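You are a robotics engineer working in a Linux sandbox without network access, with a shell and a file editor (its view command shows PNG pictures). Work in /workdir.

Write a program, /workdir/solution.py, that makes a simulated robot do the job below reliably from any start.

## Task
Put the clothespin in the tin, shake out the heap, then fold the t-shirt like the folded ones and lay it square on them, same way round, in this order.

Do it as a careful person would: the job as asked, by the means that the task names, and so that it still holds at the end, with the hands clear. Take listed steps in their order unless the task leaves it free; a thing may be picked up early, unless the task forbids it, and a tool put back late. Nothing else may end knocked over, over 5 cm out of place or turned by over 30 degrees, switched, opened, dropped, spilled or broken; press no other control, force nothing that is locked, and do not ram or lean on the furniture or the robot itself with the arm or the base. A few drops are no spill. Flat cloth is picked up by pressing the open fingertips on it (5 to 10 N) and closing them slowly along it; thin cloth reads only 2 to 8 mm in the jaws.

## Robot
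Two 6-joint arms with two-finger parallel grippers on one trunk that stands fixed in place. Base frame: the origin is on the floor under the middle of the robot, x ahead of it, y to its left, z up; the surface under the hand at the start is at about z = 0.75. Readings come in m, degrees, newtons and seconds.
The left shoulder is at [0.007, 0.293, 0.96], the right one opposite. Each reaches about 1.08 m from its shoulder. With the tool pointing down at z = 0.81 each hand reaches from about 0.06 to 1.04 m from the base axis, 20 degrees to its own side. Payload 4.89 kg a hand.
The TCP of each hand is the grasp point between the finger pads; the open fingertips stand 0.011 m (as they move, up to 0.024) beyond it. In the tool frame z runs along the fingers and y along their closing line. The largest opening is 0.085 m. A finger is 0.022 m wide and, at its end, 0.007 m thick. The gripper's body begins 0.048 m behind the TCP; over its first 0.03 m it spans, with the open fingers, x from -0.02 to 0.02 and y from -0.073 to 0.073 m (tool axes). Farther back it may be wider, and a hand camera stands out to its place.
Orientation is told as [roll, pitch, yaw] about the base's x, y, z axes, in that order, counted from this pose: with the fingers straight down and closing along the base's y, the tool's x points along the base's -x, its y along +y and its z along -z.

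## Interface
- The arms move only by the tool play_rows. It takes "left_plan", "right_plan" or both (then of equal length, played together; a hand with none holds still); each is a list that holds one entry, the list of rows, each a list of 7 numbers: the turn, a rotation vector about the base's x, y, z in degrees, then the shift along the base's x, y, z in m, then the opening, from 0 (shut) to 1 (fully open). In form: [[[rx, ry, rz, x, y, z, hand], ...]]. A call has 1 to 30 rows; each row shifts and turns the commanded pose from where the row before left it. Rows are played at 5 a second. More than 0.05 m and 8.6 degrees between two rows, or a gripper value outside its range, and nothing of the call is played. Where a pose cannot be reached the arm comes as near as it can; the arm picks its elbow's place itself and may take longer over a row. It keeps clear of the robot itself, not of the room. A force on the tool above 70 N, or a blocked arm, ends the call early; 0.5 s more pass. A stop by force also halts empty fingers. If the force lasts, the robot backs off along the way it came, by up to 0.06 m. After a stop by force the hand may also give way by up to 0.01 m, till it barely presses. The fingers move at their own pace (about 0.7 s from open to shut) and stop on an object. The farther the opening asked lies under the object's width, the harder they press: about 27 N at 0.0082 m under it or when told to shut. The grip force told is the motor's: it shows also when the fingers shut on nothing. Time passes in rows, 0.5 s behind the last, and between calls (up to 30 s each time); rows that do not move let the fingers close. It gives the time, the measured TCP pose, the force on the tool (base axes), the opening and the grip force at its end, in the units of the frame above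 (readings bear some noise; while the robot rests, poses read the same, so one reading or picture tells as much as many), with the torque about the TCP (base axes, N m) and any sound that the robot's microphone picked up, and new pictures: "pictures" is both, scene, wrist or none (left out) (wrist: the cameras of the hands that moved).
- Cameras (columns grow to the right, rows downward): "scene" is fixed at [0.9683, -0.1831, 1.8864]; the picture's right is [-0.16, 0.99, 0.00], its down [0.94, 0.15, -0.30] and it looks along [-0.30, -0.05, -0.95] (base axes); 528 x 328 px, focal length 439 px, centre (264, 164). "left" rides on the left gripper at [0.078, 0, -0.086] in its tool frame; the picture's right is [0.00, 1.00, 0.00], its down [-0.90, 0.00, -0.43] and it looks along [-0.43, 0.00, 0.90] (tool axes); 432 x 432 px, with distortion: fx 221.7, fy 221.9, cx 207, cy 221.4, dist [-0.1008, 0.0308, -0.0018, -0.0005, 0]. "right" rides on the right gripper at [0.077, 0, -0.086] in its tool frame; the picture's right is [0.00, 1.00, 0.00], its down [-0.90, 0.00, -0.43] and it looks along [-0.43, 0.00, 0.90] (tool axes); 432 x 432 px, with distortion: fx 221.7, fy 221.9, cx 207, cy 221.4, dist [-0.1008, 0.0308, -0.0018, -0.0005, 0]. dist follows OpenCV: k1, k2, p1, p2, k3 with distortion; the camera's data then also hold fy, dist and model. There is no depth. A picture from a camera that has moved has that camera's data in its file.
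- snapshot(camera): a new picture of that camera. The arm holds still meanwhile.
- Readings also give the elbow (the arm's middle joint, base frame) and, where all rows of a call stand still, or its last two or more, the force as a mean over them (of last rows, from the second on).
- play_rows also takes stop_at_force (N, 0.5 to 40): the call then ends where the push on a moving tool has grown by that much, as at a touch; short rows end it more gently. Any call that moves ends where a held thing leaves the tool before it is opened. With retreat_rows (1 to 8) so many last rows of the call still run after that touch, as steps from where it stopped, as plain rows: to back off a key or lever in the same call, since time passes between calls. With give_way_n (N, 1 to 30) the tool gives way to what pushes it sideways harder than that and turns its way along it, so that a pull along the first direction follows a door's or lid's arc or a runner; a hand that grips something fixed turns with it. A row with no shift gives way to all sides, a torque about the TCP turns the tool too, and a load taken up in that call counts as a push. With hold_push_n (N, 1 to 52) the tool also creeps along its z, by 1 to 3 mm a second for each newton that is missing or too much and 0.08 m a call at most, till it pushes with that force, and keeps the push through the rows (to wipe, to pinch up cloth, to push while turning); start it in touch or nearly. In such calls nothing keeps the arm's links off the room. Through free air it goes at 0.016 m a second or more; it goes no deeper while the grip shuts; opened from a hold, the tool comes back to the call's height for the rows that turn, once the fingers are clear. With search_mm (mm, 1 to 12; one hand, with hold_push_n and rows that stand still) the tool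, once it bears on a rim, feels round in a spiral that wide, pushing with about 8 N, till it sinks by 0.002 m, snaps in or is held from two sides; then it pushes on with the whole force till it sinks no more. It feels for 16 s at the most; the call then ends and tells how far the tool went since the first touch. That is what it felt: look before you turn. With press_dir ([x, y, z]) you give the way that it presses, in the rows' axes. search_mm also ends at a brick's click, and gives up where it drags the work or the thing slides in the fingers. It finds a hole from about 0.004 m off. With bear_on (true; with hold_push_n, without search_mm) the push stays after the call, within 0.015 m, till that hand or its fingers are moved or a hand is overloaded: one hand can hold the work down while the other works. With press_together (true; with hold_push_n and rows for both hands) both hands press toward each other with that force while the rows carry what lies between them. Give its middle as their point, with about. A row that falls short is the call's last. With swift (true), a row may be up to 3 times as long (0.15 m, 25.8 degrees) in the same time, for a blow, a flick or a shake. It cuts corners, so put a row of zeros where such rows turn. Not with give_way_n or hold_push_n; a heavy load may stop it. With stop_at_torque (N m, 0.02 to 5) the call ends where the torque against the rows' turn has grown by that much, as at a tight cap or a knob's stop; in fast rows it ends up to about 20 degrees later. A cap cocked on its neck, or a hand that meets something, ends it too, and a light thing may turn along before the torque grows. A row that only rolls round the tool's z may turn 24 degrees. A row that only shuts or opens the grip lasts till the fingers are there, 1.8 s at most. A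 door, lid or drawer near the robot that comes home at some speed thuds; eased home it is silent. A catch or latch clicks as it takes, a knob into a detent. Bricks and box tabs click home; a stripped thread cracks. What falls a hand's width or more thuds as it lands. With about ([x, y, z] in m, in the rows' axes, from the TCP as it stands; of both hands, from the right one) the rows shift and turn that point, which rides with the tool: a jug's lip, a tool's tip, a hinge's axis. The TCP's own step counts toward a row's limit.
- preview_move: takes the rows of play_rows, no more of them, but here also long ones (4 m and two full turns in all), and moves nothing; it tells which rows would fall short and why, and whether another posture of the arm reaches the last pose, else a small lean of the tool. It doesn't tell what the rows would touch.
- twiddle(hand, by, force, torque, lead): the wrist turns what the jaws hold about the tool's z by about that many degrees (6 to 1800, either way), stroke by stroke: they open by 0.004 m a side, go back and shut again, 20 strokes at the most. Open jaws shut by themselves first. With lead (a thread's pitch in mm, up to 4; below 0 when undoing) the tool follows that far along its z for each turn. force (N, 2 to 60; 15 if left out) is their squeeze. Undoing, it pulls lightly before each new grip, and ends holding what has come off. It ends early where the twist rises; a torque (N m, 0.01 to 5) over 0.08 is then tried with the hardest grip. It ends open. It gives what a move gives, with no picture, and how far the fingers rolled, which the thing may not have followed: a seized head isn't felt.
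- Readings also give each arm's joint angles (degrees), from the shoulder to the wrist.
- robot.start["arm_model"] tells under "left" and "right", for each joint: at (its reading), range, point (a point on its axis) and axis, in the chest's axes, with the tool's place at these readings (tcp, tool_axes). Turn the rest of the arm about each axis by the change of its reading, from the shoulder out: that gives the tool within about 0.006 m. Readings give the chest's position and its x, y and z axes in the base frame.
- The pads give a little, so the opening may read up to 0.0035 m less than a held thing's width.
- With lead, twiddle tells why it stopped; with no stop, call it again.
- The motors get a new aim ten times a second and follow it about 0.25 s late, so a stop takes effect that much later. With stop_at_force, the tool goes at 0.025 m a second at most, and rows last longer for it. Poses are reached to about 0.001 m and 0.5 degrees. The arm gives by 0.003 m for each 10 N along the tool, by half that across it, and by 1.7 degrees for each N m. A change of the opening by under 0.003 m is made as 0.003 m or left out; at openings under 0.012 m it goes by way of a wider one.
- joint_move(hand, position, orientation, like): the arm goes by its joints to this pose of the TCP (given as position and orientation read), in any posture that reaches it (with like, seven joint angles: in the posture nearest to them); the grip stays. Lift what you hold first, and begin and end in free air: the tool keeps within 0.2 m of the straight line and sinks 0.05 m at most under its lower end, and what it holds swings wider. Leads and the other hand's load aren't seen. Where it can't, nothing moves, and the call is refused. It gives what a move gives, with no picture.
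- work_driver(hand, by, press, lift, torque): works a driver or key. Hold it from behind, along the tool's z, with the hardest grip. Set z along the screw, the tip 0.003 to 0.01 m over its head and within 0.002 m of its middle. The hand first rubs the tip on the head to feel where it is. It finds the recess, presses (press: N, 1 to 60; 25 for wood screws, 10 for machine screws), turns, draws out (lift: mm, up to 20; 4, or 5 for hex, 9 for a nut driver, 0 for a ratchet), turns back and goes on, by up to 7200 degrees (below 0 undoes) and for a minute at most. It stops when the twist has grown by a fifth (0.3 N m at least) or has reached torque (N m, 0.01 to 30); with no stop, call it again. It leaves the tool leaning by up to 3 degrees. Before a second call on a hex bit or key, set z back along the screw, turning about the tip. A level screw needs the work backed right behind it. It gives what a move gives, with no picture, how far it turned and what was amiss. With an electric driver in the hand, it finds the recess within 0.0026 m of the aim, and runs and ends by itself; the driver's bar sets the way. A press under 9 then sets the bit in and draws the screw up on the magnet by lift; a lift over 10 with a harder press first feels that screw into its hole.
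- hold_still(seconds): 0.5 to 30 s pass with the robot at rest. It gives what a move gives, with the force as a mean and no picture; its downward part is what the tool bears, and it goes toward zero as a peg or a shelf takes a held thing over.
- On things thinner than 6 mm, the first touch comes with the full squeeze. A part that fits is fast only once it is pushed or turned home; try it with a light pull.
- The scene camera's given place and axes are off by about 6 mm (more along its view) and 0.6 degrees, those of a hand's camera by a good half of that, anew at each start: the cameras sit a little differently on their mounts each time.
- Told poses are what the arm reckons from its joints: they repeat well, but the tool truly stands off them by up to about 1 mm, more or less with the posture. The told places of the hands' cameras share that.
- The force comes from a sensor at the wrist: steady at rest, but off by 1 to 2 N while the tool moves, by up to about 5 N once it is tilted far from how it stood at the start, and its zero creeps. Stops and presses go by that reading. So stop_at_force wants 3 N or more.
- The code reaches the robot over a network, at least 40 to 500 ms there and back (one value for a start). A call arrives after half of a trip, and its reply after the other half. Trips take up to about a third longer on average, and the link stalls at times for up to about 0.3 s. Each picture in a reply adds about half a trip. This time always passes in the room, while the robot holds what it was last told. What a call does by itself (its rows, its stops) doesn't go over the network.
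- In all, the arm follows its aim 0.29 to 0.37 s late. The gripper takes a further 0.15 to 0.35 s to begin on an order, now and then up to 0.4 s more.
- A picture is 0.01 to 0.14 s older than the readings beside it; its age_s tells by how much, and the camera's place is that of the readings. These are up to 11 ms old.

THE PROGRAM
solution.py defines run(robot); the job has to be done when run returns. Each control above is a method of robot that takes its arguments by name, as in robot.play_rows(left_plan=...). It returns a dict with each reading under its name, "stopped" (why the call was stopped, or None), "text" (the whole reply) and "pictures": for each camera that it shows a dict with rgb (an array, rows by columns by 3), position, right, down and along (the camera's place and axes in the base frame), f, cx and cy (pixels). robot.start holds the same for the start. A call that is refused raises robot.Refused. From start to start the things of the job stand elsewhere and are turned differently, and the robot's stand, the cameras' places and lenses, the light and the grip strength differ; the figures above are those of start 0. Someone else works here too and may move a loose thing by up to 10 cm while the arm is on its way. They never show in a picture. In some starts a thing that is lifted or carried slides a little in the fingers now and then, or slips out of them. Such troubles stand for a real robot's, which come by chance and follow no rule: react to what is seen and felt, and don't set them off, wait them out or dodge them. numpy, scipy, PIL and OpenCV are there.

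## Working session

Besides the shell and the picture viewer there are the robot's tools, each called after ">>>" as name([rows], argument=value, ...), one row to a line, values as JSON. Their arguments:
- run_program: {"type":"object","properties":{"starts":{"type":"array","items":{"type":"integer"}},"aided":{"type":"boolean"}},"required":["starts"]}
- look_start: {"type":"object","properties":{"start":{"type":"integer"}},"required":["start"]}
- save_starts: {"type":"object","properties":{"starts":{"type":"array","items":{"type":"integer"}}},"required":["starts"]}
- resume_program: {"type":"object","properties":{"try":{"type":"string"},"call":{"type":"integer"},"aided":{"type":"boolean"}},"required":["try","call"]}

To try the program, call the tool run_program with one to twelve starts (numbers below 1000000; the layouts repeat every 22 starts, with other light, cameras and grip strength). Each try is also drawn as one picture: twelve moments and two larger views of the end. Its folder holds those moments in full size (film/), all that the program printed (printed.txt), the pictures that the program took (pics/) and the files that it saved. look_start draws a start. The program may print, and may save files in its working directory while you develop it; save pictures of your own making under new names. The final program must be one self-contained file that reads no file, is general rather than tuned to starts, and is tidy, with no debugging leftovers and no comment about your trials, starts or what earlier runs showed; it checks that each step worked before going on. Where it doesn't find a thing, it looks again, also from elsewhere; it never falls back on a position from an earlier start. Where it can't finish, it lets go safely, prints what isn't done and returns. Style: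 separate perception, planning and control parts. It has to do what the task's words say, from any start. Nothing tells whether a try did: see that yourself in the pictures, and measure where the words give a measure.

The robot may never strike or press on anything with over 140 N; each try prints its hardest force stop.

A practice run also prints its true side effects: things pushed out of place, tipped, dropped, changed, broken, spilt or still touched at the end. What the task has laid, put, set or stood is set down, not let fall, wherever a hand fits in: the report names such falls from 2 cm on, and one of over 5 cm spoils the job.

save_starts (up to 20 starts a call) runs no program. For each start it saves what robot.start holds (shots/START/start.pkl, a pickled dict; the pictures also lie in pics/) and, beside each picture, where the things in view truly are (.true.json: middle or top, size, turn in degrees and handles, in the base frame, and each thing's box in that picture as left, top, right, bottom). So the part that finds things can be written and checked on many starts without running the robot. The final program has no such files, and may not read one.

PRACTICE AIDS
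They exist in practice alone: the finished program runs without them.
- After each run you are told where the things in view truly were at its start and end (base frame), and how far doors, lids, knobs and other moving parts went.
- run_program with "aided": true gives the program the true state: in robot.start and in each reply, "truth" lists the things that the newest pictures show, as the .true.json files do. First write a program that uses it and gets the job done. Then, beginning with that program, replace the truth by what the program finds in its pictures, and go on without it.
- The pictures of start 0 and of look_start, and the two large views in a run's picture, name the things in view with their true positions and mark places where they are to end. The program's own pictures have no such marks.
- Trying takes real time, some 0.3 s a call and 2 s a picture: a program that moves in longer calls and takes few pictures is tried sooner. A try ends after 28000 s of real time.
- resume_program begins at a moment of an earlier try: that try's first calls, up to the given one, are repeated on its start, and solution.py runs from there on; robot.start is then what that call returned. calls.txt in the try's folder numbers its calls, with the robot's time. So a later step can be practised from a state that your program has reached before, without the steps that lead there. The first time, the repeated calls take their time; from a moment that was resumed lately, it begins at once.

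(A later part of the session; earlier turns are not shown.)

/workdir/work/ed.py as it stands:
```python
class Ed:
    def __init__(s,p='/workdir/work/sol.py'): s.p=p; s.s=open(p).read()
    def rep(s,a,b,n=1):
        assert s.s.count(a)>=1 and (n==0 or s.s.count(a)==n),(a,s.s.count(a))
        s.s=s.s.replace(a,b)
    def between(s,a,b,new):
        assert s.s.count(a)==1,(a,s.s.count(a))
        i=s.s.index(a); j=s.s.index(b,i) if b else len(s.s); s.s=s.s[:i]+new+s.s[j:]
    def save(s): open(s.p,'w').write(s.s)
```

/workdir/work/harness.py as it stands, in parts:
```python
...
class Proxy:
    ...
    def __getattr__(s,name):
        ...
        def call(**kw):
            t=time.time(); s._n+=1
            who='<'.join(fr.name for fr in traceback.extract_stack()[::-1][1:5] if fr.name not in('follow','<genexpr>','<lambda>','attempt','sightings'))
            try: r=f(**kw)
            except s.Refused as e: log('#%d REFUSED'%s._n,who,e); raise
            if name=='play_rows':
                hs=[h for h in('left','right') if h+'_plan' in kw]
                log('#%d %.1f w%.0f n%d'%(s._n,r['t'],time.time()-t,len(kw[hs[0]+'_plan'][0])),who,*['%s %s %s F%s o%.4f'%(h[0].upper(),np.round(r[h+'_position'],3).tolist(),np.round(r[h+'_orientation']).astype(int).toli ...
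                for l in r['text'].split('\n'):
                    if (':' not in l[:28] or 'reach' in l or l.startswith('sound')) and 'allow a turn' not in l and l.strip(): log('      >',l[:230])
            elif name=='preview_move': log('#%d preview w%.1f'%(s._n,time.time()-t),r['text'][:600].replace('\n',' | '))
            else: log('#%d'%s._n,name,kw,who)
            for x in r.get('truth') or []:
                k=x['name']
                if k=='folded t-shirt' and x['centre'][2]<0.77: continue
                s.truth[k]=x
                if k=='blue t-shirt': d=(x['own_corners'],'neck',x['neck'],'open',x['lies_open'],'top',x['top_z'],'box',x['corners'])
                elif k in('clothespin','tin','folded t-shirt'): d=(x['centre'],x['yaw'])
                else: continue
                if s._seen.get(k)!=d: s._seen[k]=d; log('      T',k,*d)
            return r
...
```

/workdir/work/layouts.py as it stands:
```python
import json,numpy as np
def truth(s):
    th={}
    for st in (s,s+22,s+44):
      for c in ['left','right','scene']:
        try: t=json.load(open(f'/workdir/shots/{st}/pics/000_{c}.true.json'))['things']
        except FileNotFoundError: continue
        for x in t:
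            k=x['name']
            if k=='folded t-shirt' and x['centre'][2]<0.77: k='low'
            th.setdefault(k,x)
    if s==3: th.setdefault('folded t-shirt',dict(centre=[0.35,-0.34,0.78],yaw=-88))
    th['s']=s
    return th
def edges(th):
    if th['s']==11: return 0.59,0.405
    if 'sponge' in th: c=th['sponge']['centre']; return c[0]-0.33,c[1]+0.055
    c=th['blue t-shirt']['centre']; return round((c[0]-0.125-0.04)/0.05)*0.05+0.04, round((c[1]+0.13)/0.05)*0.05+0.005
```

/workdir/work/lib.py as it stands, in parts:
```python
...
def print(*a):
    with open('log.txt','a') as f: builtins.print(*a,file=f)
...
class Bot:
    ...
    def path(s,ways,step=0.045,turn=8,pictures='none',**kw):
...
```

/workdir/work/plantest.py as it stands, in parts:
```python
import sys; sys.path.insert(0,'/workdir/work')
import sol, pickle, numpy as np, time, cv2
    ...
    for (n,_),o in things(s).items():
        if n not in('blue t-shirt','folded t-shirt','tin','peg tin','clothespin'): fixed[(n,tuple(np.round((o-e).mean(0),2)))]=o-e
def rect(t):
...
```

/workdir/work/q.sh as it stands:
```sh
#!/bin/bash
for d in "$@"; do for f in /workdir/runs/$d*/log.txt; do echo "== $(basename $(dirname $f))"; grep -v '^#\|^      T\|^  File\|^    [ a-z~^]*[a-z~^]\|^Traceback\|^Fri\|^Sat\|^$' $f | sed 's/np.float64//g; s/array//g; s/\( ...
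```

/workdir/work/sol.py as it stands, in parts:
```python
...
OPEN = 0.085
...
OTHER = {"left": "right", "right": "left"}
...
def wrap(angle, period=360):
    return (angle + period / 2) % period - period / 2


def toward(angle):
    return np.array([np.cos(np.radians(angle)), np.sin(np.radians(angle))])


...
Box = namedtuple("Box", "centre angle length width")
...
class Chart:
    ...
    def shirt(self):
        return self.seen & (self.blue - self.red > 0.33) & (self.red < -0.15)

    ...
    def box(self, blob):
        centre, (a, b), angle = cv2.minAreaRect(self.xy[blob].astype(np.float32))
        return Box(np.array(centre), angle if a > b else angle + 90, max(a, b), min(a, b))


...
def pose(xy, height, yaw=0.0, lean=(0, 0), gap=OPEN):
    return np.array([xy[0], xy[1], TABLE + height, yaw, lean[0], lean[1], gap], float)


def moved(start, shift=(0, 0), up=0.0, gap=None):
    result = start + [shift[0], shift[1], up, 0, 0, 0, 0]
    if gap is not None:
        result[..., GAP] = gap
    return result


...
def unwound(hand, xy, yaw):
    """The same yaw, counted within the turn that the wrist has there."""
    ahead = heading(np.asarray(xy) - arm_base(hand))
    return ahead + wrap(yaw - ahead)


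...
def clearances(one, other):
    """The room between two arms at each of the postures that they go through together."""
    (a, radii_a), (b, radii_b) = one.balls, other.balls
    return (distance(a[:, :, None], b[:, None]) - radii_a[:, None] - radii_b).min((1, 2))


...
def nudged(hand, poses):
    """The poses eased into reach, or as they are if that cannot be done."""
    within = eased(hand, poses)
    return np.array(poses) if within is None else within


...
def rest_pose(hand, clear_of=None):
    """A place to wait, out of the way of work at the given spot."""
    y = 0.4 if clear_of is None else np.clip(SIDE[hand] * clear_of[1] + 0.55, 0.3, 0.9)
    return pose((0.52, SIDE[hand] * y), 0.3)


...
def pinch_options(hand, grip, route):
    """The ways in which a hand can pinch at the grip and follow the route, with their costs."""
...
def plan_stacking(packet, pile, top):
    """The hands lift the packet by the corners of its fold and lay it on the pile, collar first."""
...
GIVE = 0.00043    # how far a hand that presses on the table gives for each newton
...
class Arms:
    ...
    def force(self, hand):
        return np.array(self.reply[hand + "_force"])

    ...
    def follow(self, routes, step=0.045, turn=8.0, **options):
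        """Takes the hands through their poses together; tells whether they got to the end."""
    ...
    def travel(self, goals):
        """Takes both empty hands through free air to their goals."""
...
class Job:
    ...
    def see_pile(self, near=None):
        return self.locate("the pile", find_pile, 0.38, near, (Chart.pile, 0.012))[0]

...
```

View /workdir/runs/039_start141/shots.png

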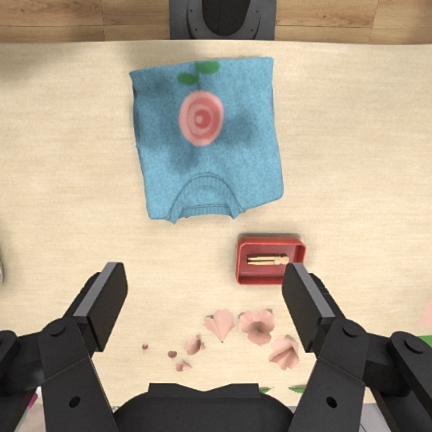

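```bash
cd /workdir; cat > work/reach4.py <<'EOF'
import sys; sys.path.insert(0,'/workdir/work')
from plantest import *
keep=[]
real=sol.plan_pinches
sol.plan_pinches=lambda tasks,*a: tasks
for s in map(int,sys.argv[1:]):
    th=truth(s); T=th['folded t-shirt']; e=np.array(edges(th))
    pile=Box(np.array(T['centre'][:2]),T['yaw']+90,0.213,0.177)
    for px in (0.17,0.3):
        pk=Box(np.array([e[0]+px,e[1]-0.47]),pile.angle,0.222,0.188)
        tasks=plan_stacking(pk,pile,0.042)
        opts=[list(itertools.islice(pinch_options(h,*t),50)) for h,t in zip(('left','right'),tasks)]
        print(s,px,[len(o) for o in opts])
        if all(opts):
            c=max((clearances(a[2],b[2]) for a in opts[0] for b in opts[1]),key=lambda c:c.min()); print((c*1000).round())
EOF
python3 work/reach4.py 3 4 14 5 12 20; cat work/kin.py | head -60
```

```text
3 0.17 [50, 0]
3 0.3 [50, 0]
4 0.17 [0, 0]
4 0.3 [50, 0]
14 0.17 [50, 50]
[ -3.  -3.  -9.  -9.  -7.  -7.  -7.  -7.  -7.  32.  27.   9.  -6.   2.   2.   1.  -3. -11.   4.]
14 0.3 [50, 50]
[ -3.  -3.  -9.  -9.  -7.  -7.  -7.  -7.  -5.  32.  27.   9.  -6.   2.   2.   1.  -3. -11.   4.]
5 0.17 [50, 50]
[64. 64. 64. 62. 59. 57. 54. 50. 43. 53. 49. 43. 46. 50. 50. 50. 49. 49. 43.]
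5 0.3 [50, 50]
[64. 64. 64. 62. 59. 57. 54. 50. 43. 53. 49. 43. 46. 50. 50. 50. 49. 49. 43.]
12 0.17 [50, 50]
[ 38.  38.  38.  38.  38.  38.  38.  38.  60. 107. 104.  89.  49.  30.  22.  22.  21.  11.  25.]
12 0.3 [50, 50]
[ 38.  38.  38.  38.  38.  38.  38.  38.  73. 107. 104.  89.  49.  30.  22.  22.  21.  11.  25.]
20 0.17 [50, 50]
[49. 59. 74. 64. 70. 65. 69. 54. 43. 43. 43. 43. 46. 54. 54. 54. 54. 54. 54.]
20 0.3 [50, 50]
[64. 64. 64. 62. 59. 67. 78. 50. 43. 43. 43. 43. 46. 54. 54. 54. 54. 54. 54.]
import numpy as np, pickle
from scipy.spatial.transform import Rotation as Rot
R0=np.diag([-1.,1.,-1.])
def rpy(r,p,y): return Rot.from_euler('xyz',[r,p,y],degrees=True).as_matrix()@R0
def fk(m,q):
    R=np.eye(3);t=np.zeros(3);pts=[]
    for i in range(7):
        a=np.array(m['axis'][i]);p=np.array(m['point'][i])
        pts.append(R@p+t+[0,0,.96])
        if not a.any(): continue
        Ri=Rot.from_rotvec(a/np.linalg.norm(a)*np.radians(q[i]-m['at'][i])).as_matrix()
        t=R@(p-Ri@p)+t; R=R@Ri
    return R@np.array(m['tcp'])+t+[0,0,.96],R@np.array(m['tool_axes']).T,np.array(pts)
def ik(side,p,R):
    "analytic; returns joint angles (6), stretch (shoulder-wrist distance), wrist point"
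    s=1 if side=='left' else -1
    base=np.array([0.06,0.42*s,0.96]); z=R[:,2]
    W=p-0.2423*z-base
    r=np.hypot(W[0],W[1]); az=np.arctan2(W[1],W[0])+s*np.arcsin(min(1,0.134/r))
    e=np.array([np.cos(az),np.sin(az),0]); n=np.array([-e[1],e[0],0])
    a=np.cross(z,n); a/=np.linalg.norm(a)
    W4=W-0.0997*a
    u,v=W4@e,W4[2]; d=np.hypot(u,v)
    c=(d*d-0.425**2-0.3922**2)/(2*0.425*0.3922)
    el=np.arccos(np.clip(c,-1,1))
    sh=np.arctan2(u,v)-np.arctan2(0.3922*np.sin(el),0.425+0.3922*np.cos(el))
    j4=sh+el-np.pi/2+np.arctan2(a[2],a@e)+np.pi/2
    j5=np.arccos(np.clip(-s*(z@n),-1,1))
    x=R[:,0]
    j6=s*np.arctan2(np.cross(-a,x)@(-z),-a@x)
    return np.degrees([-s*az,sh,el,j4,j5,j6]),d,W4+base
if __name__=='__main__':
    d=pickle.load(open('shots/0/start.pkl','rb'))
    rng=np.random.default_rng(0)
    for h in('left','right'):
        m=d['arm_model'][h]
        for k in range(4):
            q=np.array(m['at'])+(k>0)*rng.uniform(-30,30,7);q[2]=0
            p,R,_=fk(m,q)
            print(h,np.round(q[[0,1,3,4,5,6]],1),np.round(ik(h,p,R)[0],1))
```

```bash
cd /workdir; python3 - <<'EOF'
import sys; sys.path.insert(0,'work')
from ed import Ed
e=Ed('/workdir/work/harness.py')
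e.rep("if k=='folded t-shirt' and x['centre'][2]<0.77: continue","if k=='folded t-shirt' and x['centre'][2]<0.77: k='lower'")
e.rep("('clothespin','tin','folded t-shirt')","('clothespin','tin','folded t-shirt','lower')")
e.save()
EOF
cat >> work/exp.py <<'EOF'
def press_slide(job,hand,a,b,top,yaw,force=10,step=0.045):
    arms=job.arms
    poses=np.array([pose(a,top,yaw,gap=0.08),pose(b,top,yaw,gap=0.08)])
    arms.travel({hand: moved(poses[0], up=0.08),OTHER[hand]: rest_pose(OTHER[hand], poses[0])})
    arms.follow({hand: [moved(poses[0], up=up) for up in (0.02, 0.008, 0.002)]})
    up = 0.002 + np.clip((arms.force(hand)[2] - force) * GIVE, -0.012, 0.015)
    arms.follow({hand: moved(poses, up=up)},step)
    arms.follow({hand: [moved(arms.sent[hand], up=0.08)]})
def push(job,hand,box,way,dist,step=0.03,half=None):
    arms=job.arms; w=toward(way); half=half or box.width/2+0.007
    yaw=unwound(hand,box.centre,way+180)      # camera behind
    if abs(wrap(yaw))>120: yaw=unwound(hand,box.centre,way)
    a=pose(box.centre-(half+0.011+0.02)*w,0.008,yaw,10*w,gap=OPEN); b=moved(a,(dist+0.02)*w)
    a,b=nudged(hand,[a,b])
    arms.travel({hand: moved(a, up=0.1),OTHER[hand]: rest_pose(OTHER[hand], a)})
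    arms.follow({hand:[moved(a,up=0.03),a]}); arms.follow({hand:[b]},step); arms.follow({hand:[moved(b,-0.02*w),moved(b,-0.02*w,0.1)]})
def pilemove(job,mode):
    pile=job.see_pile(); sol.print('pile',pile); keep(job.views[-1].picture['rgb'])
    for sg in (1,-1):
        if mode=='press': press_slide(job,'right',pile.centre,pile.centre+sg*np.array([0.0,0.25]),0.042,0)
        else: push(job,'right',pile,pile.angle+sg*90,0.25)
        pile=job.see_pile(pile.centre+sg*np.array([0,0.25])); sol.print('pile',pile); keep(job.views[-1].picture['rgb'])
EOF
printf "pilemove(job,'press')\npilemove(job,'push')\n" > work/queue.txt
```

```text
(no output)
```

>>> run_program(starts=[1,0], aided=true)

```text
start 1: the program ran to its end; ended at 31 s after 19 calls; force stops 0; side effects: none; picture: runs/040_start1/film.png
truly, at the start (base frame, m): clothespin middle [0.676, -0.416, 0.758], turned 114.0 degrees; peg tin top [0.867, -0.736, 0.754], turned -91.0 degrees; blue t-shirt middle [0.644, -0.066, 0.782], its own corners (two of the hem, then the upper outer ends) [[0.648, -0.145, 0.751], [0.64, -0.073, 0.751], [0.742, -0.017, 0.751], [0.567, -0.121, 0.751]], the middle of its top edge [0.667, 0.018, 0.755], 21% lying open; sponge middle [0.82, 0.05, 0.766]
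truly, at the end (base frame, m): clothespin middle [0.656, -0.421, 0.759], turned 157.0 degrees; peg tin top [0.867, -0.736, 0.754], turned -91.0 degrees; blue t-shirt middle [0.644, -0.066, 0.782], its own corners (two of the hem, then the upper outer ends) [[0.648, -0.145, 0.751], [0.64, -0.073, 0.751], [0.742, -0.017, 0.751], [0.567, -0.121, 0.751]], the middle of its top edge [0.667, 0.018, 0.755], 21% lying open; folded t-shirt middle [0.678, -0.748, 0.781], turned -83.0 degrees; folded t-shirt middle [0.681, -0.747, 0.76], turned -86.0 degrees; tin middle [0.867, -0.736, 0.767], turned -91.0 degrees; narrow three-petal cone middle [1.029, -0.786, 0.777], its own corners [[1.003, -0.757, 0.752], [1.017, -0.824, 0.752], [1.054, -0.814, 0.752], [1.059, -0.759, 0.751]], 67% lying open; wide three-petal cone middle [1.032, -0.704, 0.768], its own corners [[0.996, -0.67, 0.766], [1.004, -0.743, 0.759], [1.023, -0.743, 0.78], [1.057, -0.698, 0.753]], 49% lying open

start 0: the program ran to its end; ended at 25 s after 25 calls; force stops 0; side effects: none; picture: runs/040_start0/film.png
truly, at the start (base frame, m): clothespin middle [0.696, -0.314, 0.758], turned -82.0 degrees; peg tin top [0.913, -0.587, 0.754], turned -97.0 degrees; blue t-shirt middle [0.653, 0.151, 0.782], its own corners (two of the hem, then the upper outer ends) [[0.658, 0.072, 0.751], [0.649, 0.144, 0.751], [0.751, 0.201, 0.751], [0.576, 0.095, 0.751]], the middle of its top edge [0.675, 0.235, 0.755], 20% lying open; folded t-shirt middle [0.696, -0.597, 0.781], turned -87.0 degrees; folded t-shirt middle [0.696, -0.605, 0.76], turned -90.0 degrees
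truly, at the end (base frame, m): clothespin middle [0.696, -0.314, 0.758], turned -82.0 degrees; peg tin top [0.913, -0.587, 0.754], turned -97.0 degrees; blue t-shirt middle [0.653, 0.151, 0.782], its own corners (two of the hem, then the upper outer ends) [[0.658, 0.072, 0.751], [0.649, 0.144, 0.751], [0.751, 0.201, 0.751], [0.576, 0.095, 0.751]], the middle of its top edge [0.675, 0.235, 0.755], 20% lying open; folded t-shirt middle [0.697, -0.544, 0.781], turned -90.0 degrees; folded t-shirt middle [0.697, -0.594, 0.76], turned -90.0 degrees; tin middle [0.913, -0.587, 0.767], turned -97.0 degrees
```

```bash
cd /workdir; for d in runs/040*; do grep -v "preview\|T blue\|snapshot" $d/log.txt | sed 's/np.float64//g; s/array//g; s/\(\.[0-9][0-9][0-9]\)[0-9]*/\1/g'| cut -c1-200; done; python3 -c "
import cv2,glob,numpy as np
cv2.imwrite('work/o.png',np.vstack([cv2.imread(f)[:300] for f in sorted(glob.glob('runs/040*/shots.png'))]))"
```

```text
Fri Dec 25 20:26:32 2026
  * variant pilemove(job,'press')
      T clothespin [0.696, -0.314, 0.758] -82.0
      T folded t-shirt [0.696, -0.597, 0.781] -87.0
      T lower [0.696, -0.605, 0.76] -90.0
#2 2.0 w1 n4 travel<look<look L [0.52, 0.299, 1.06] [0, 0, 0] F[-0.1, -1.0, -1.3] o0.085 R [0.775, -0.6, 1.035] [0, 7, 0] F[0.0, 0.1, 0.3] o0.085 
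      T tin [0.913, -0.587, 0.767] -97.0
  * pile Box(centre=([ 0.697, -0.598]), angle=(3.497), length=(0.207), width=(0.170))
#5 4.2 w1 n3 travel<press_slide<pilemove L [0.52, 0.3, 1.06] [0, 0, 0] F[0.2, -0.5, 0.2] o0.085 R [0.697, -0.598, 0.885] [0, 0, 0] F[0.3, -0.1, -0.1] o0.080 
#6 5.8 w1 n4 press_slide<pilemove<<module> R [0.697, -0.598, 0.806] [0, 0, 0] F[0.1, -0.2, 0.0] o0.080 
#7 8.2 w3 n7 press_slide<pilemove<<module> R [0.696, -0.348, 0.802] [0, 0, 0] F[0.3, 0.0, -0.5] o0.080 
      T folded t-shirt [0.695, -0.512, 0.781] -88.0
      T lower [0.698, -0.585, 0.76] -89.0
#8 9.4 w1 n2 press_slide<pilemove<<module> R [0.697, -0.348, 0.883] [0, 0, 0] F[0.1, 0.0, 0.0] o0.080 
#10 11.1 w1 n3 travel<look<look L [0.52, 0.3, 1.061] [0, 0, 0] F[0.1, -0.9, -0.4] o0.085 R [0.763, -0.348, 1.035] [0, 7, 0] F[0.2, -0.4, -0.2] o0.085 
#13 13.1 w1 n2 travel<look<look L [0.521, 0.299, 1.06] [0, 0, 0] F[-0.2, -0.4, -0.4] o0.085 R [0.761, -0.51, 1.135] [0, 7, 0] F[-0.4, -0.1, 0.0] o0.085 
  * pile Box(centre=([ 0.696, -0.513]), angle=(2.631), length=(0.209), width=(0.169))
#16 15.3 w2 n4 travel<press_slide<pilemove L [0.519, 0.301, 1.06] [0, 0, 0] F[0.4, -0.7, -0.5] o0.085 R [0.696, -0.512, 0.885] [0, 0, 0] F[0.4, -0.1, 0.5] o0.080 
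#17 17.0 w1 n4 press_slide<pilemove<<module> R [0.696, -0.512, 0.806] [0, 0, 0] F[0.7, -0.2, 0.2] o0.080 
#18 19.2 w3 n7 press_slide<pilemove<<module> R [0.695, -0.763, 0.803] [0, 0, 0] F[0.1, 0.4, -0.1] o0.080 
      T lower [0.697, -0.594, 0.76] -90.0
      T folded t-shirt [0.697, -0.544, 0.781] -90.0
#19 20.4 w1 n2 press_slide<pilemove<<module> R [0.695, -0.763, 0.883] [0, 0, 0] F[0.8, 0.0, -0.6] o0.080 
#21 22.3 w1 n3 travel<look<look L [0.52, 0.3, 1.06] [0, 0, 0] F[-0.1, -0.6, -1.5] o0.085 R [0.763, -0.762, 1.034] [0, 7, 0] F[0.0, -0.1, 0.0] o0.085 
#24 24.4 w1 n3 travel<look<look L [0.52, 0.3, 1.06] [0, 0, 0] F[0.3, -0.9, -0.6] o0.085 R [0.766, -0.55, 1.136] [0, 7, 0] F[0.0, -0.1, 0.2] o0.085 
  * pile Box(centre=([ 0.697, -0.545]), angle=(0.323), length=(0.208), width=(0.169))
END Fri Dec 25 20:26:57 2026 wall 26
Fri Dec 25 20:26:32 2026
  * variant pilemove(job,'push')
      T clothespin [0.676, -0.416, 0.758] 114.0
#2 2.8 w2 n6 travel<look<look L [0.52, 0.3, 1.06] [0, 0, 0] F[0.9, -1.3, 0.4] o0.085 R [0.739, -0.767, 1.035] [0, 7, 0] F[0.2, 0.5, -0.6] o0.085 
      T folded t-shirt [0.66, -0.756, 0.781] -89.0
      T lower [0.659, -0.765, 0.76] -92.0
      T tin [0.867, -0.736, 0.767] -91.0
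  * pile Box(centre=([ 0.661, -0.756]), angle=(1.930), length=(0.208), width=(0.171))
#5 6.6 w2 n7 travel<push<pilemove L [0.521, 0.3, 1.061] [0, 0, 0] F[0.4, -0.4, 0.1] o0.085 R [0.666, -0.882, 0.868] [0, 10, -88] F[0.0, -0.3, 0.5] o0.085 
#6 8.3 w1 n3 push<pilemove<<module> R [0.665, -0.882, 0.769] [0, 10, -88] F[0.0, -0.4, 0.6] o0.085 
#7 11.5 w4 n10 push<pilemove<<module> R [0.656, -0.612, 0.768] [0, 10, -88] F[-0.3, -1.4, -0.2] o0.085 
      T clothespin [0.668, -0.376, 0.758] 131.0
      T lower [0.648, -0.506, 0.76] -87.0
      T folded t-shirt [0.646, -0.504, 0.781] -84.0
#8 13.4 w2 n4 push<pilemove<<module> R [0.656, -0.632, 0.868] [0, 10, -88] F[-0.4, -0.4, -0.3] o0.085 
      T clothespin [0.668, -0.376, 0.758] 132.0
      T lower [0.648, -0.505, 0.76] -87.0
#10 16.6 w2 n7 travel<look<look L [0.52, 0.3, 1.06] [0, 0, 0] F[1.0, -0.4, 0.2] o0.085 R [0.728, -0.506, 1.035] [0, 7, 0] F[-0.2, -0.9, -0.4] o0.085 
  * pile Box(centre=([ 0.647, -0.504]), angle=(7.281), length=(0.208), width=(0.172))
#13 20.3 w3 n7 travel<push<pilemove L [0.52, 0.3, 1.06] [0, 0, 0] F[0.9, -0.3, 0.4] o0.085 R [0.631, -0.38, 0.868] [0, 10, 97] F[0.1, 0.0, -0.1] o0.085 
#14 22.0 w1 n3 push<pilemove<<module> R [0.632, -0.379, 0.774] [-2, 10, 97] F[4.7, 0.3, 12.9] o0.086 
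#15 25.2 w4 n10 push<pilemove<<module> R [0.664, -0.647, 0.769] [0, 10, 97] F[0.2, 0.6, -0.2] o0.085 
      T clothespin [0.656, -0.421, 0.759] 157.0
      T folded t-shirt [0.678, -0.748, 0.781] -83.0
#16 27.2 w2 n4 push<pilemove<<module> R [0.663, -0.627, 0.868] [0, 10, 97] F[0.2, -0.1, -1.1] o0.085 
#18 30.3 w2 n7 travel<look<look L [0.52, 0.3, 1.061] [0, 0, 0] F[0.0, 0.1, 0.6] o0.085 R [0.713, -0.754, 1.035] [0, 7, 0] F[0.1, 0.2, -0.6] o0.085 
      T lower [0.681, -0.747, 0.76] -86.0
  * pile Box(centre=([ 0.677, -0.749]), angle=(7.949), length=(0.208), width=(0.172))
END Fri Dec 25 20:27:00 2026 wall 29
```

View /workdir/work/o.png

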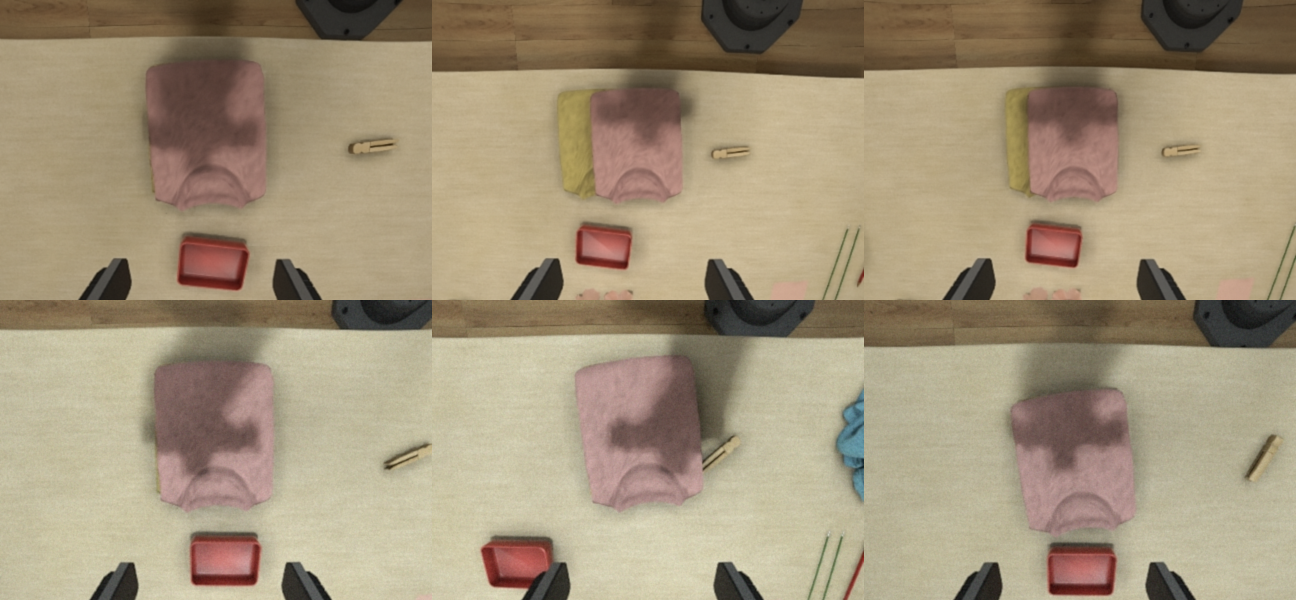

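```bash
cd /workdir
for f in runs/03[3-6]*/log.txt; do echo "$(basename $(dirname $f)) $(grep 'n3 pinch<' $f | grep -o 'pinch<[a-z_]*<[a-z_]*\| o0\.[0-9]*' | tr '\n' ' ' | sed 's/pinch<hang_and_lay<open_out/| H/g; s/pinch<move_cloth</| /g; s/  o0\./ /g')"; done
```

```text
033_start111 
033_start119 | open_out 0022 | open_out 0022 | open_out 0030 | H 0044 0030 | H 0033 0033 | H 0041 0041 | fold 0048 0033 | fold 0022 0037 | fold 0033 0000 | fold 0440 | fold 0000 | fold 0444 | fold 0000 
033_start130 | open_out 0029 | H 0032 0036 | H 0068 0029 | H 0032 0029 | fold 0023 0016 | fold 0056 0032 | fold 0032 | stack 0088 
033_start135 
033_start140 | H 0029 0021 | H 0036 0029 | H 0036 0031 | H 0036 0031 | H 0036 0031 | H 0031 0031 | H 0031 0036 | H 0031 0036 
033_start143 | H 0029 0020 | H 0023 0032 | fold 0023 0023 | fold 0032 0043 | fold 0023 0040 | stack 0085 
034_start143 pinch<lift< 0088 
035_start140 
036_start133 | H 0025 0020 | H 0036 0039 | fold 0028 0036 
036_start141 | open_out 0069 | H 0026 0033 | H 0043 0040 | fold 0033 0026 | fold 0026 0033 | fold 0000 0026 | fold 0446 | fold 0020 | stack 0076 | stack 0083 
036_start152 | open_out 0024 | H 0029 0032 | H 0029 0032 | fold 0040 0029 | fold 0035 0032 | fold 0024 | stack 0067 | stack 0288 
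036_start157 
036_start162 | H 0023 0023 | H 0035 0039 | fold 0023 | fold 0031 0023 | fold 0035 0035 
036_start165 | H 0021 0016 | H 0036 0031 | H 0031 0036 | H 0031 0031 | fold 0029 0023 | fold 0036 0021 | fold 0031 0021 
```

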